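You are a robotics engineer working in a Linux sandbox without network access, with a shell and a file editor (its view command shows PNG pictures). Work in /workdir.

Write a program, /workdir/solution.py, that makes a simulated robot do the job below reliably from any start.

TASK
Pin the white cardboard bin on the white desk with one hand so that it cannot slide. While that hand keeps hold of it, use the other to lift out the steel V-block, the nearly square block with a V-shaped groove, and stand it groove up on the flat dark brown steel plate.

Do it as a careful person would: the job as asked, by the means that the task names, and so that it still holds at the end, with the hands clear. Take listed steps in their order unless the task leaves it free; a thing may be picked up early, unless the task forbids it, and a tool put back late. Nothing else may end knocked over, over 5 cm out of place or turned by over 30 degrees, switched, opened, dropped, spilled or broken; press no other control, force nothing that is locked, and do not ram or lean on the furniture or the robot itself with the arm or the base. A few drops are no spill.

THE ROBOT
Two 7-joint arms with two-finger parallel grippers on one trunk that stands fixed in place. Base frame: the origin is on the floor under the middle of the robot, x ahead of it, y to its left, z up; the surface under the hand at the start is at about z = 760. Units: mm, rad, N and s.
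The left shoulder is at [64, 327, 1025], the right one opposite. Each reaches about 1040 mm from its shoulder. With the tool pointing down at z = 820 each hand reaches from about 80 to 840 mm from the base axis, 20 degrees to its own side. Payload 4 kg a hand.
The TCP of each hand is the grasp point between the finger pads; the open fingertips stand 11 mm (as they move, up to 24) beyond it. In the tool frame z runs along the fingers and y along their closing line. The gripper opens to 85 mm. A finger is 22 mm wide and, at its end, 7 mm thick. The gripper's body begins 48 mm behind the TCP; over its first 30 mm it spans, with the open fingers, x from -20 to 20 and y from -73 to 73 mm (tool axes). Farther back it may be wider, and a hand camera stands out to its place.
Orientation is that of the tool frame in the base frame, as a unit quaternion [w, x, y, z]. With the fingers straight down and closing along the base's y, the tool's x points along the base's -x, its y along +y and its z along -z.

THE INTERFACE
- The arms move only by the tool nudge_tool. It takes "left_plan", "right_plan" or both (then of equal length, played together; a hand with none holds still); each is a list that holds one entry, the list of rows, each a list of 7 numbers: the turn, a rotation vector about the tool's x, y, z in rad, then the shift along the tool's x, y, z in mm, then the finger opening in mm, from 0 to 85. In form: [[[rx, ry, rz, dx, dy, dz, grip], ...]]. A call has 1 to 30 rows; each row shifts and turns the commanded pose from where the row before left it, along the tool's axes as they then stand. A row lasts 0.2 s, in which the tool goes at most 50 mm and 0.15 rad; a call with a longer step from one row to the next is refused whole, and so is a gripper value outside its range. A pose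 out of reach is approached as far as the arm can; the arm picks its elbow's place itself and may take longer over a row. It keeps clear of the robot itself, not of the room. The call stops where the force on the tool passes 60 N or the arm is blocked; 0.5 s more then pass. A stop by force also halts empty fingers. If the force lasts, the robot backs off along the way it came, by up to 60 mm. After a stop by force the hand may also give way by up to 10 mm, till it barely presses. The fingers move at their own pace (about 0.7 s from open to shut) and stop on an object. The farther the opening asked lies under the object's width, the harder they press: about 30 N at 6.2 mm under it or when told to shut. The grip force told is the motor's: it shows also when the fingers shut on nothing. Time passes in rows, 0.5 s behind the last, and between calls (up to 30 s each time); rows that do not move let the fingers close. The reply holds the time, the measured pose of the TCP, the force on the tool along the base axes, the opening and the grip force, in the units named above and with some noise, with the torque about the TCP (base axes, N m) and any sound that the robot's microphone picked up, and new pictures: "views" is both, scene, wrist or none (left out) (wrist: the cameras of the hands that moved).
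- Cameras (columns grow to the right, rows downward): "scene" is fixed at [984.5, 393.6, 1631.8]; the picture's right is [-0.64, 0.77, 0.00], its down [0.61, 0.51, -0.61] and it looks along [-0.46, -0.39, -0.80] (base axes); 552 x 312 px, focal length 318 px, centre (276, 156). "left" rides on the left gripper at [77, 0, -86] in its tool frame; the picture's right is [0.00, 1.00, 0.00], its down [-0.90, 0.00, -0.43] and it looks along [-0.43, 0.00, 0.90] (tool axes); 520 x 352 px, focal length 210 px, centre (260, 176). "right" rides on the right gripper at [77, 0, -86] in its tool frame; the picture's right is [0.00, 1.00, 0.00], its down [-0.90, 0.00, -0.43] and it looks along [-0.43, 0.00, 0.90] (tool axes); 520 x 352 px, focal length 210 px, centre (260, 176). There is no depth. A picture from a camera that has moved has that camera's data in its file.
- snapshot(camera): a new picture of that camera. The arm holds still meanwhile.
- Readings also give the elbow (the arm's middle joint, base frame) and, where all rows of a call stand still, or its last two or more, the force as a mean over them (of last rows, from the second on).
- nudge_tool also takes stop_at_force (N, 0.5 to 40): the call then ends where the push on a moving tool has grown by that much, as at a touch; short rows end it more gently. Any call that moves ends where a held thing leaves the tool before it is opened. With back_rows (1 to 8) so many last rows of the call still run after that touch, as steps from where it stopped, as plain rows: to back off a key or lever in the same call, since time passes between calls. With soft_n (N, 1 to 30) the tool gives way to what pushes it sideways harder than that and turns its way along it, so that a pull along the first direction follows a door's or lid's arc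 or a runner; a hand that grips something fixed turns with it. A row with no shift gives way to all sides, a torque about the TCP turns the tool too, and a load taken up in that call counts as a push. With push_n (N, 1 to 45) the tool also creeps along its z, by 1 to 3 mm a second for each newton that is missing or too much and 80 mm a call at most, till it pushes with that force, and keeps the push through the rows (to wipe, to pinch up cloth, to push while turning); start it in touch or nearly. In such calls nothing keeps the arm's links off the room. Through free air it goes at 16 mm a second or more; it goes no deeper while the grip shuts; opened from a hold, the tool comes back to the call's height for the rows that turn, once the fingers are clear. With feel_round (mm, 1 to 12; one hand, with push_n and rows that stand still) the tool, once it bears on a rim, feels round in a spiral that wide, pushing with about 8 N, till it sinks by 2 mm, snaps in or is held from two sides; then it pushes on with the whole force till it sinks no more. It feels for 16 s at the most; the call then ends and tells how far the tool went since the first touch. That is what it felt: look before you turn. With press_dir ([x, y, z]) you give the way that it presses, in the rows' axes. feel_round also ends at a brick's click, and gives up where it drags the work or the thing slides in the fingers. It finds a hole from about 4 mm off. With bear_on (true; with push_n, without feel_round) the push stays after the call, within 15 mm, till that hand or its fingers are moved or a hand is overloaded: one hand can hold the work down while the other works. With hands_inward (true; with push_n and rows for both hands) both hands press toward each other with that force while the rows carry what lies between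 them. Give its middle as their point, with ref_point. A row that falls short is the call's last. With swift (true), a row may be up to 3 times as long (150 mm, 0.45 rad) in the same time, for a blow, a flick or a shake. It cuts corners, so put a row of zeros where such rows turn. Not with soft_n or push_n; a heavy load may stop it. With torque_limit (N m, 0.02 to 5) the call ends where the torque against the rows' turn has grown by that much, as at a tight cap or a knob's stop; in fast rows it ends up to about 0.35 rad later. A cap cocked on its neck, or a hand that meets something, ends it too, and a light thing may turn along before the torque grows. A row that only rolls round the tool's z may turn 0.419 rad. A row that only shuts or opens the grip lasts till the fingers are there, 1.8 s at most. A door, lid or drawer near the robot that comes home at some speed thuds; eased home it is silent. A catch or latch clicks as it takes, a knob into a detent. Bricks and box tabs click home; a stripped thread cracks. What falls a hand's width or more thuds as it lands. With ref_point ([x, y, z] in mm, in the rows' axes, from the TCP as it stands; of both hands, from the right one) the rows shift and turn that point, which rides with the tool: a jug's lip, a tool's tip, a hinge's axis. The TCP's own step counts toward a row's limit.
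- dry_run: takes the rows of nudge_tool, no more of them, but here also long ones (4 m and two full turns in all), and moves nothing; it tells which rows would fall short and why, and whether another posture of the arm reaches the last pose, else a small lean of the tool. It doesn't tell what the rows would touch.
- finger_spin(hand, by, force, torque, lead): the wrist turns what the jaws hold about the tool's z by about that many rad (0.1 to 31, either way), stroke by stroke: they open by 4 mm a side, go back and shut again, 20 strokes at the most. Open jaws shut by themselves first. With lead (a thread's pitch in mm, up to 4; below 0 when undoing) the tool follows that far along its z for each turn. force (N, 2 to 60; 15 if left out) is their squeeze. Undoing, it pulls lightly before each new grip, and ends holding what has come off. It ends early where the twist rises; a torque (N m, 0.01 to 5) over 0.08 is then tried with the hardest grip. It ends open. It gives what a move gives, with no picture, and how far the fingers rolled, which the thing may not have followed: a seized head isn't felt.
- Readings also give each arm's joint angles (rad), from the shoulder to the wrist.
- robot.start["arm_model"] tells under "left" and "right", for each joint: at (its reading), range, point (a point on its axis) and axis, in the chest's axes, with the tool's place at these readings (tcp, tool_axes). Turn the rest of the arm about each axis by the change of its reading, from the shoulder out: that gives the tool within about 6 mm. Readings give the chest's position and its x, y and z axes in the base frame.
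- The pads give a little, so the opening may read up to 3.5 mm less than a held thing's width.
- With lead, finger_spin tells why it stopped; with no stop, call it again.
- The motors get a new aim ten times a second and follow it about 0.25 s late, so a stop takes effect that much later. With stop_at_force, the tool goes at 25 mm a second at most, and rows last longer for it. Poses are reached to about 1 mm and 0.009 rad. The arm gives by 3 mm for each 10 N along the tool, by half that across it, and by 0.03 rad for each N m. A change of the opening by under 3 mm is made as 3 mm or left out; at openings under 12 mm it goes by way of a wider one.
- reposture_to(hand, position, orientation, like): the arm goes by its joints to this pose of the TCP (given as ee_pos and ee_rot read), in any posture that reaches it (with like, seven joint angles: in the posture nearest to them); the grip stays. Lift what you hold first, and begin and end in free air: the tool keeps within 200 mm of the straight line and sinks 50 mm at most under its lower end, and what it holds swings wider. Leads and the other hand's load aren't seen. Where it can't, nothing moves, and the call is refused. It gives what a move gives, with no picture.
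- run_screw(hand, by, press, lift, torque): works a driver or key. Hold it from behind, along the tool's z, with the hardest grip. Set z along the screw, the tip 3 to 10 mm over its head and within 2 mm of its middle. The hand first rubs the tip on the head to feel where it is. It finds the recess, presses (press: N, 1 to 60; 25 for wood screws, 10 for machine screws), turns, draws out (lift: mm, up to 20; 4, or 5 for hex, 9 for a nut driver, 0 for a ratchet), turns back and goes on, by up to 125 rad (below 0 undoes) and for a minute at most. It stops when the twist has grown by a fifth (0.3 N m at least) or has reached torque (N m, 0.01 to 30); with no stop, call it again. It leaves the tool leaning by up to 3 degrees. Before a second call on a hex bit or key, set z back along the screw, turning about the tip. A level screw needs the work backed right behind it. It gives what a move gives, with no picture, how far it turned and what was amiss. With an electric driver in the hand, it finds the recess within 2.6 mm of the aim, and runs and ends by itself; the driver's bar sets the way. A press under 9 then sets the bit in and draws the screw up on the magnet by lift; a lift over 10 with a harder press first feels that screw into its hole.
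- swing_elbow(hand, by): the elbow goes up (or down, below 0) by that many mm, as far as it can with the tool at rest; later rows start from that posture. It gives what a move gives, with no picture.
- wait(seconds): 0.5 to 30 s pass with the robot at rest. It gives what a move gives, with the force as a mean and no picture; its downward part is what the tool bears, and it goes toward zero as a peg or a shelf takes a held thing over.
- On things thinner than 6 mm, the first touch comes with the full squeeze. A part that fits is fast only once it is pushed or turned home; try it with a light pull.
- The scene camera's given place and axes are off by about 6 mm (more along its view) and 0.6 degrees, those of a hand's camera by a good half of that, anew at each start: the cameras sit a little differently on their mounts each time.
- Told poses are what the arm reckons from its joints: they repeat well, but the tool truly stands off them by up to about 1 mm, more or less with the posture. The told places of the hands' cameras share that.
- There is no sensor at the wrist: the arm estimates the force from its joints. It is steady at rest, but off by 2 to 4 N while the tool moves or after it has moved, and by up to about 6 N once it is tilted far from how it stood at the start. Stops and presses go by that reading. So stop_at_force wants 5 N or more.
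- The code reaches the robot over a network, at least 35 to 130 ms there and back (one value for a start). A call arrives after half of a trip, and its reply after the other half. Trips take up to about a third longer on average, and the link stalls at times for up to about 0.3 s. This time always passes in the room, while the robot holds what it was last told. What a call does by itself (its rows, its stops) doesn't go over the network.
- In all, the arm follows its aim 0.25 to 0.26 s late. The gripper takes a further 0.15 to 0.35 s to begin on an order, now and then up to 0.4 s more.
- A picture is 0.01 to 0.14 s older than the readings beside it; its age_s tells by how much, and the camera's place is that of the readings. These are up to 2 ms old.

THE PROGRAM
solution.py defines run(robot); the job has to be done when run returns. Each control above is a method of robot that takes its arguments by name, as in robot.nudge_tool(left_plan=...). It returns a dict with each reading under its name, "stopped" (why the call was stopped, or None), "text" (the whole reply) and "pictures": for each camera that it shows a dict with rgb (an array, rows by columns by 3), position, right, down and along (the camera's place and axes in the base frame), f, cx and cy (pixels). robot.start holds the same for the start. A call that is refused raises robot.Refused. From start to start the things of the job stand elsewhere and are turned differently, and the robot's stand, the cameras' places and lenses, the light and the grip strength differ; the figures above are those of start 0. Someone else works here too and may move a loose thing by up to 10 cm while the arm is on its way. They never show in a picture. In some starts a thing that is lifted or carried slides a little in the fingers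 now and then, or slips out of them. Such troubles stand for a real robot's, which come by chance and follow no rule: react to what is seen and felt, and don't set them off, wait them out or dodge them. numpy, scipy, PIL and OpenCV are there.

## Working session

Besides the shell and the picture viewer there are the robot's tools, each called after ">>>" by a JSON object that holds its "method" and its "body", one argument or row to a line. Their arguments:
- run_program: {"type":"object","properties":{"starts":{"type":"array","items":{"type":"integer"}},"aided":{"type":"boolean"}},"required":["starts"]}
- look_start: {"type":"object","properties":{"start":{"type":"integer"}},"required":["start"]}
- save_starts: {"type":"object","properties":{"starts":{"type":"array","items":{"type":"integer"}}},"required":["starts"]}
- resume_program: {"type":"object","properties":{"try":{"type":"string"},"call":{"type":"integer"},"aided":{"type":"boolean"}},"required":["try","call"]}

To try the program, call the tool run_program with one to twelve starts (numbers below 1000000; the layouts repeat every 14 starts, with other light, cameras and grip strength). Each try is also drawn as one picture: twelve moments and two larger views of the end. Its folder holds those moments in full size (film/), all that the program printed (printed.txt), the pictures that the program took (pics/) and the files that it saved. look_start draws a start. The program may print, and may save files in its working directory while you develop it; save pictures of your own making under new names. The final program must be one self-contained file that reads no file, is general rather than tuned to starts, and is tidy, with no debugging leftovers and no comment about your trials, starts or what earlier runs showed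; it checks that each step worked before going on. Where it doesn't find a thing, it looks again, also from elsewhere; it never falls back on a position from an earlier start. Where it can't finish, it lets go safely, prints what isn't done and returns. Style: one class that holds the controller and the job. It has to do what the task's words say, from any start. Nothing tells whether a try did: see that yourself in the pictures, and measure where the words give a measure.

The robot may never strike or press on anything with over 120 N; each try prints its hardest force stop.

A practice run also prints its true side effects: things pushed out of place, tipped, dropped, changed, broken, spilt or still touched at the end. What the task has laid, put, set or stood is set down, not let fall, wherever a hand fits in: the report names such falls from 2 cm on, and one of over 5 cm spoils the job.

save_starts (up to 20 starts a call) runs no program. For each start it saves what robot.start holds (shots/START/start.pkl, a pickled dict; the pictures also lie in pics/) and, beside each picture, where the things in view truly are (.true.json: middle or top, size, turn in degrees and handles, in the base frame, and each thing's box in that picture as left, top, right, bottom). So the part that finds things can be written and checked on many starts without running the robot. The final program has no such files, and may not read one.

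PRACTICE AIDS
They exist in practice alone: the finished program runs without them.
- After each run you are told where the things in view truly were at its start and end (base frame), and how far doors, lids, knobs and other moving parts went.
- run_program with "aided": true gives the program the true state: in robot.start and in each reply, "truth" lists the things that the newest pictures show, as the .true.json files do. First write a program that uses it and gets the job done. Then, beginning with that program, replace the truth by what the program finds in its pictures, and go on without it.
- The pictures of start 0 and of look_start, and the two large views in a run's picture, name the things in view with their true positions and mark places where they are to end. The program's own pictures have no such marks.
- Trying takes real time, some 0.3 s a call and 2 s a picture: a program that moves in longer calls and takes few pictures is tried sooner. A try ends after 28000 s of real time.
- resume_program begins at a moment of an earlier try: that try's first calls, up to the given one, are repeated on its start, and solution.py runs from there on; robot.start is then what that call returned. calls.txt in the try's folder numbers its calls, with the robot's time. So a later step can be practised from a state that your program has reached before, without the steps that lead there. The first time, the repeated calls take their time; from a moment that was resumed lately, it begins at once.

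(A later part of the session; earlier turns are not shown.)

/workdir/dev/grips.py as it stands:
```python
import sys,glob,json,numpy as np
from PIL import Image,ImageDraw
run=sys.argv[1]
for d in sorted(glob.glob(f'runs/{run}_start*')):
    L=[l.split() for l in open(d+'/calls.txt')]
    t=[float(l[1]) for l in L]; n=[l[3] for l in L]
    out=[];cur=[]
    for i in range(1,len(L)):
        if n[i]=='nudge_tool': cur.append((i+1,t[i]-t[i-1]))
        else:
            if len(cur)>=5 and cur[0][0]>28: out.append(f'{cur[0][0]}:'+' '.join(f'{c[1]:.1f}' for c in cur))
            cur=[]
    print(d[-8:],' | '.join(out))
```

View /tmp/strip.png

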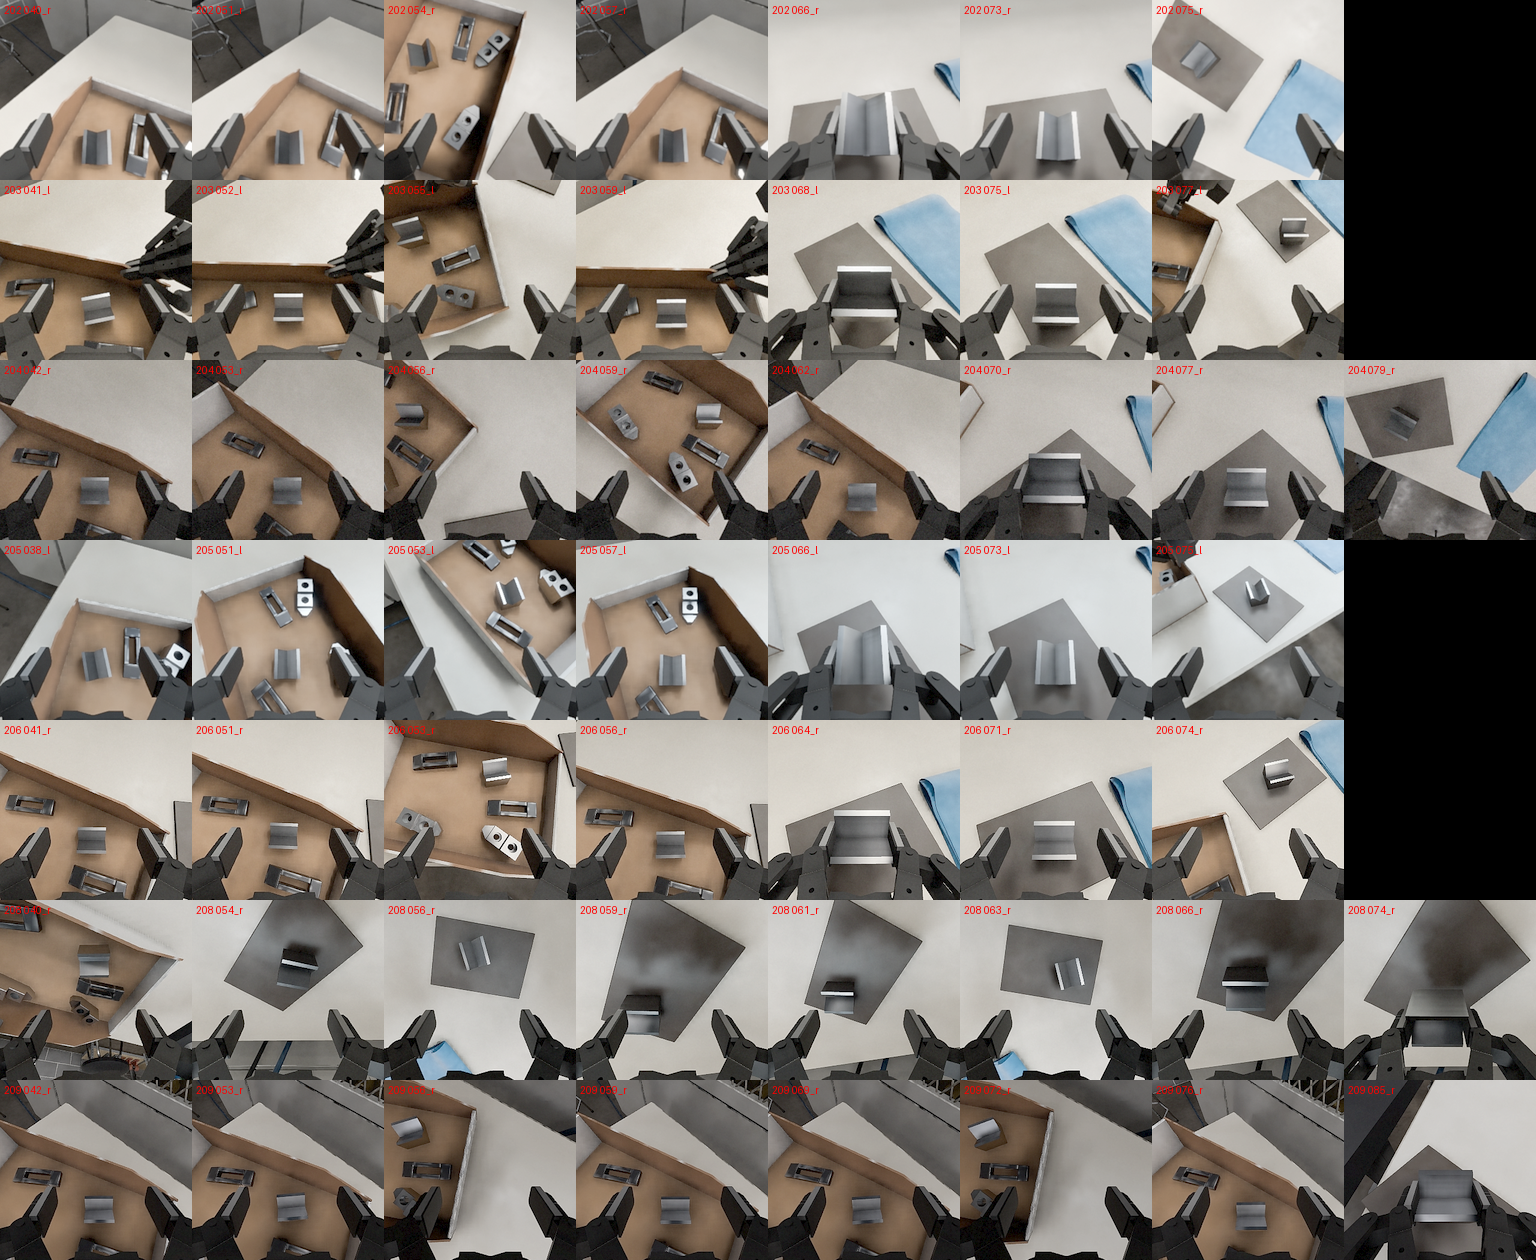

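>>> {"method": "run_program", "body": {
  "starts": [212,213,5014,5015,5016,5017,5018,5019,5020,5021,5022,5023]
}}

```text
start 212: the program ran to its end; ended at 225 s after 77 calls; force stops 0; side effects: none; picture: runs/023_start212/film.png
truly, at the start (base frame, mm): lot bin middle [751.0, 289.0, 805.0], turned 51.0 degrees; vee block middle [834.0, 292.0, 781.0], turned -15.0 degrees; steel plate middle [843.0, -150.0, 763.0], turned -148.0 degrees; chuck jaw middle [651.0, 271.0, 781.0], turned -53.0 degrees
truly, at the end (base frame, mm): lot bin middle [752.0, 289.0, 805.0], turned 51.0 degrees; vee block middle [789.0, -159.0, 784.0], turned -44.0 degrees; steel plate middle [843.0, -150.0, 763.0], turned -148.0 degrees; strap clamp middle [729.0, 393.0, 771.0], turned 158.0 degrees; chuck jaw middle [652.0, 271.0, 781.0], turned -53.0 degrees; shop towel middle [766.0, -365.0, 764.0], its own corners [[647.0, -284.0, 761.0], [646.0, -291.0, 762.0], [653.0, -290.0, 764.0], [658.0, -286.0, 765.0]], 27% lying open
The V-block stands groove up on the plate.

start 213: the program ran to its end; ended at 197 s after 66 calls; force stops 0; side effects: none; picture: runs/023_start213/film.png
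truly, at the start (base frame, mm): lot bin middle [794.0, 258.0, 805.0], turned -142.0 degrees; vee block middle [713.0, 273.0, 781.0], turned 152.0 degrees; steel plate middle [772.0, -282.0, 763.0], turned 50.0 degrees; shop towel middle [516.0, -366.0, 764.0], its own corners [[397.0, -284.0, 761.0], [396.0, -291.0, 762.0], [403.0, -290.0, 764.0], [408.0, -286.0, 765.0]], 27% lying open; strap clamp middle [738.0, 345.0, 771.0], turned -44.0 degrees; chuck jaw middle [799.0, 374.0, 781.0], turned -77.0 degrees
truly, at the end (base frame, mm): lot bin middle [795.0, 258.0, 805.0], turned -141.0 degrees; vee block middle [724.0, -305.0, 784.0], turned 135.0 degrees; steel plate middle [772.0, -282.0, 763.0], turned 50.0 degrees; shop towel middle [516.0, -366.0, 764.0], its own corners [[397.0, -284.0, 761.0], [396.0, -291.0, 762.0], [403.0, -290.0, 764.0], [408.0, -286.0, 765.0]], 27% lying open; strap clamp middle [739.0, 345.0, 771.0], turned -44.0 degrees; chuck jaw middle [800.0, 374.0, 781.0], turned -76.0 degrees; strap clamp middle [795.0, 151.0, 771.0], turned -35.0 degrees
The V-block stands groove up on the plate.

start 5014: the program ran to its end; ended at 213 s after 71 calls; force stops 0; side effects: none; picture: runs/023_start5014/film.png
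truly, at the start (base frame, mm): lot bin middle [751.0, 289.0, 805.0], turned 51.0 degrees; vee block middle [834.0, 292.0, 781.0], turned -15.0 degrees; steel plate middle [843.0, -150.0, 763.0], turned -148.0 degrees; chuck jaw middle [651.0, 271.0, 781.0], turned -53.0 degrees; strap clamp middle [727.0, 393.0, 771.0], turned 158.0 degrees; chuck jaw middle [772.0, 175.0, 781.0], turned 116.0 degrees; strap clamp middle [825.0, 217.0, 771.0], turned 148.0 degrees
truly, at the end (base frame, mm): lot bin middle [751.0, 289.0, 805.0], turned 51.0 degrees; vee block middle [790.0, -156.0, 784.0], turned -45.0 degrees; steel plate middle [843.0, -150.0, 763.0], turned -148.0 degrees; strap clamp middle [727.0, 393.0, 771.0], turned 158.0 degrees; shop towel middle [766.0, -366.0, 764.0], its own corners [[647.0, -284.0, 761.0], [646.0, -291.0, 762.0], [653.0, -290.0, 764.0], [658.0, -286.0, 765.0]], 27% lying open
The V-block stands groove up on the plate.

start 5015: the program ran to its end; ended at 524 s after 132 calls; force stops 0; side effects: none; picture: runs/023_start5015/film.png
truly, at the start (base frame, mm): lot bin middle [794.0, 258.0, 805.0], turned -142.0 degrees; vee block middle [713.0, 273.0, 781.0], turned 152.0 degrees; steel plate middle [772.0, -282.0, 763.0], turned 50.0 degrees; shop towel middle [516.0, -366.0, 764.0], its own corners [[397.0, -284.0, 761.0], [396.0, -291.0, 762.0], [403.0, -290.0, 764.0], [408.0, -286.0, 765.0]], 27% lying open
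truly, at the end (base frame, mm): lot bin middle [797.0, 259.0, 805.0], turned -142.0 degrees; vee block middle [770.0, -283.0, 784.0], turned 60.0 degrees; steel plate middle [772.0, -282.0, 763.0], turned 50.0 degrees; shop towel middle [516.0, -366.0, 764.0], its own corners [[397.0, -284.0, 761.0], [396.0, -291.0, 762.0], [403.0, -290.0, 764.0], [408.0, -286.0, 765.0]], 27% lying open; strap clamp middle [742.0, 346.0, 771.0], turned -45.0 degrees; chuck jaw middle [803.0, 374.0, 781.0], turned -77.0 degrees; strap clamp middle [797.0, 152.0, 771.0], turned -35.0 degrees
Letting go, because the V-block is out of the free hand's reach.
The V-block stands groove up on the plate.

start 5016: the program ran to its end; ended at 176 s after 65 calls; force stops 0; side effects: none; picture: runs/023_start5016/film.png
truly, at the start (base frame, mm): lot bin middle [681.0, 333.0, 805.0], turned 105.0 degrees; vee block middle [728.0, 401.0, 781.0], turned 38.0 degrees; steel plate middle [603.0, -70.0, 763.0], turned 25.0 degrees; strap clamp middle [583.0, 375.0, 771.0], turned -149.0 degrees; chuck jaw middle [636.0, 242.0, 781.0], turned 1.0 degrees
truly, at the end (base frame, mm): lot bin middle [682.0, 335.0, 805.0], turned 105.0 degrees; vee block middle [604.0, -73.0, 784.0], turned -180.0 degrees; steel plate middle [603.0, -70.0, 763.0], turned 25.0 degrees; strap clamp middle [584.0, 378.0, 771.0], turned -149.0 degrees; shop towel middle [716.0, -366.0, 764.0], its own corners [[597.0, -284.0, 761.0], [596.0, -291.0, 762.0], [603.0, -290.0, 764.0], [608.0, -286.0, 765.0]], 27% lying open; chuck jaw middle [637.0, 244.0, 781.0], turned 0.0 degrees; strap clamp middle [784.0, 351.0, 771.0], turned -158.0 degrees; chuck jaw middle [786.0, 284.0, 781.0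], turned 170.0 degrees
The V-block stands groove up on the plate.

start 5017: the program ran to its end; ended at 163 s after 52 calls; force stops 0; side effects: none; picture: runs/023_start5017/film.png
truly, at the start (base frame, mm): lot bin middle [684.0, 247.0, 805.0], turned -69.0 degrees; vee block middle [645.0, 174.0, 781.0], turned -135.0 degrees; steel plate middle [791.0, -195.0, 763.0], turned 126.0 degrees; chuck jaw middle [575.0, 286.0, 781.0], turned -4.0 degrees; strap clamp middle [585.0, 219.0, 771.0], turned 28.0 degrees; shop towel middle [716.0, -416.0, 764.0], its own corners [[597.0, -334.0, 761.0], [596.0, -341.0, 762.0], [603.0, -340.0, 764.0], [608.0, -336.0, 765.0]], 27% lying open
truly, at the end (base frame, mm): lot bin middle [685.0, 247.0, 805.0], turned -69.0 degrees; vee block middle [745.0, -169.0, 784.0], turned -45.0 degrees; steel plate middle [791.0, -195.0, 763.0], turned 126.0 degrees; chuck jaw middle [575.0, 286.0, 781.0], turned -4.0 degrees; strap clamp middle [585.0, 219.0, 771.0], turned 29.0 degrees; chuck jaw middle [719.0, 343.0, 781.0], turned -173.0 degrees; shop towel middle [716.0, -416.0, 764.0], its own corners [[597.0, -334.0, 761.0], [596.0, -341.0, 762.0], [603.0, -340.0, 764.0], [608.0, -336.0, 765.0]], 27% lying open; strap clamp middle [786.0, 216.0, 771.0], turned 38.0 degrees
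The V-block stands groove up on the plate.

start 5018: the program ran to its end; ended at 273 s after 110 calls; force stops 0; side effects: none; picture: runs/023_start5018/film.png
truly, at the start (base frame, mm): lot bin middle [835.0, 110.0, 805.0], turned 101.0 degrees; vee block middle [886.0, 175.0, 781.0], turned 35.0 degrees; steel plate middle [787.0, -164.0, 763.0], turned 85.0 degrees
truly, at the end (base frame, mm): lot bin middle [837.0, 108.0, 805.0], turned 101.0 degrees; vee block middle [788.0, -163.0, 784.0], turned 15.0 degrees; steel plate middle [787.0, -164.0, 763.0], turned 85.0 degrees; shop towel middle [766.0, -416.0, 764.0], its own corners [[647.0, -334.0, 761.0], [646.0, -341.0, 762.0], [653.0, -340.0, 764.0], [658.0, -336.0, 765.0]], 27% lying open; strap clamp middle [742.0, 156.0, 771.0], turned -152.0 degrees
The V-block stands groove up on the plate.

start 5019: the program ran to its end; ended at 186 s after 67 calls; force stops 0; side effects: none; picture: runs/023_start5019/film.png
truly, at the start (base frame, mm): lot bin middle [879.0, 71.0, 805.0], turned -46.0 degrees; vee block middle [871.0, -12.0, 781.0], turned -113.0 degrees; steel plate middle [789.0, -287.0, 763.0], turned 5.0 degrees; chuck jaw middle [763.0, 66.0, 781.0], turned 19.0 degrees; shop towel middle [766.0, -466.0, 764.0], its own corners [[647.0, -384.0, 761.0], [646.0, -391.0, 762.0], [653.0, -390.0, 764.0], [658.0, -386.0, 765.0]], 27% lying open
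truly, at the end (base frame, mm): lot bin middle [879.0, 72.0, 805.0], turned -47.0 degrees; vee block middle [737.0, -269.0, 784.0], turned -120.0 degrees; steel plate middle [789.0, -287.0, 763.0], turned 5.0 degrees; shop towel middle [766.0, -466.0, 764.0], its own corners [[647.0, -384.0, 761.0], [646.0, -391.0, 762.0], [653.0, -390.0, 764.0], [658.0, -386.0, 765.0]], 27% lying open
The V-block stands groove up on the plate.

start 5020: the program ran to its end; ended at 206 s after 79 calls; force stops 0; side effects: none; picture: runs/023_start5020/film.png
truly, at the start (base frame, mm): lot bin middle [788.0, 234.0, 805.0], turned -10.0 degrees; vee block middle [831.0, 163.0, 781.0], turned -76.0 degrees; steel plate middle [684.0, -125.0, 763.0], turned 131.0 degrees; chuck jaw middle [724.0, 313.0, 781.0], turned -114.0 degrees; chuck jaw middle [698.0, 161.0, 781.0], turned 55.0 degrees
truly, at the end (base frame, mm): lot bin middle [790.0, 233.0, 805.0], turned -10.0 degrees; vee block middle [685.0, -124.0, 784.0], turned 150.0 degrees; steel plate middle [684.0, -125.0, 763.0], turned 131.0 degrees; chuck jaw middle [726.0, 312.0, 781.0], turned -114.0 degrees; chuck jaw middle [700.0, 160.0, 781.0], turned 55.0 degrees; shop towel middle [766.0, -366.0, 764.0], its own corners [[647.0, -284.0, 761.0], [646.0, -291.0, 762.0], [653.0, -290.0, 764.0], [658.0, -286.0, 765.0]], 27% lying open; strap clamp middle [762.0, 134.0, 771.0], turned 87.0 degrees; strap clamp middle [869.0, 304.0, 771.0], turned 97.0 degrees
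The V-block stands groove up on the plate.

start 5021: the program ran to its end; ended at 264 s after 97 calls; force stops 0; side effects: none; picture: runs/023_start5021/film.png
truly, at the start (base frame, mm): lot bin middle [907.0, 170.0, 805.0], turned 99.0 degrees; vee block middle [960.0, 233.0, 781.0], turned 33.0 degrees; steel plate middle [689.0, -91.0, 763.0], turned -166.0 degrees
truly, at the end (base frame, mm): lot bin middle [906.0, 169.0, 805.0], turned 99.0 degrees; vee block middle [689.0, -93.0, 784.0], turned 0.0 degrees; steel plate middle [689.0, -91.0, 763.0], turned -166.0 degrees; shop towel middle [766.0, -416.0, 764.0], its own corners [[647.0, -334.0, 761.0], [646.0, -341.0, 762.0], [653.0, -340.0, 764.0], [658.0, -336.0, 765.0]], 27% lying open; strap clamp middle [813.0, 221.0, 771.0], turned -154.0 degrees
The V-block stands groove up on the plate.

start 5022: the program ran to its end; ended at 255 s after 102 calls; force stops 0; side effects: none; picture: runs/023_start5022/film.png
truly, at the start (base frame, mm): lot bin middle [746.0, 174.0, 805.0], turned -10.0 degrees; vee block middle [788.0, 103.0, 781.0], turned -77.0 degrees; steel plate middle [856.0, -160.0, 763.0], turned 98.0 degrees; chuck jaw middle [683.0, 253.0, 781.0], turned -115.0 degrees; chuck jaw middle [656.0, 101.0, 781.0], turned 55.0 degrees; strap clamp middle [718.0, 75.0, 771.0], turned 87.0 degrees; strap clamp middle [826.0, 244.0, 771.0], turned 96.0 degrees
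truly, at the end (base frame, mm): lot bin middle [747.0, 172.0, 805.0], turned -11.0 degrees; vee block middle [857.0, -161.0, 784.0], turned 180.0 degrees; steel plate middle [856.0, -160.0, 763.0], turned 98.0 degrees; chuck jaw middle [684.0, 252.0, 781.0], turned -115.0 degrees; chuck jaw middle [656.0, 100.0, 781.0], turned 55.0 degrees; shop towel middle [816.0, -365.0, 764.0], its own corners [[697.0, -284.0, 761.0], [696.0, -291.0, 762.0], [703.0, -290.0, 764.0], [708.0, -286.0, 765.0]], 27% lying open; strap clamp middle [827.0, 242.0, 771.0], turned 96.0 degrees; strap clamp middle [718.0, 73.0, 771.0], turned 87.0 degrees
The V-block stands groove up on the plate.

start 5023: the program ran to its end; ended at 172 s after 55 calls; force stops 0; side effects: none; picture: runs/023_start5023/film.png
truly, at the start (base frame, mm): lot bin middle [594.0, 183.0, 805.0], turned 152.0 degrees; vee block middle [575.0, 264.0, 781.0], turned 86.0 degrees; steel plate middle [765.0, -227.0, 763.0], turned 165.0 degrees; strap clamp middle [497.0, 140.0, 771.0], turned -101.0 degrees; strap clamp middle [651.0, 269.0, 771.0], turned -110.0 degrees; chuck jaw middle [631.0, 88.0, 781.0], turned 48.0 degrees; chuck jaw middle [702.0, 225.0, 781.0], turned -143.0 degrees; shop towel middle [466.0, -416.0, 764.0], its own corners [[347.0, -334.0, 761.0], [346.0, -341.0, 762.0], [353.0, -340.0, 764.0], [358.0, -336.0, 765.0]], 27% lying open
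truly, at the end (base frame, mm): lot bin middle [594.0, 182.0, 805.0], turned 153.0 degrees; vee block middle [766.0, -228.0, 784.0], turned -45.0 degrees; steel plate middle [765.0, -227.0, 763.0], turned 165.0 degrees; strap clamp middle [650.0, 268.0, 771.0], turned -110.0 degrees; shop towel middle [466.0, -416.0, 764.0], its own corners [[347.0, -334.0, 761.0], [346.0, -341.0, 762.0], [353.0, -340.0, 764.0], [358.0, -336.0, 765.0]], 27% lying open; chuck jaw middle [701.0, 224.0, 781.0], turned -142.0 degrees; strap clamp middle [496.0, 138.0, 771.0], turned -101.0 degrees; chuck jaw middle [631.0, 87.0, 781.0], turned 48.0 degrees
The V-block stands groove up on the plate.
```

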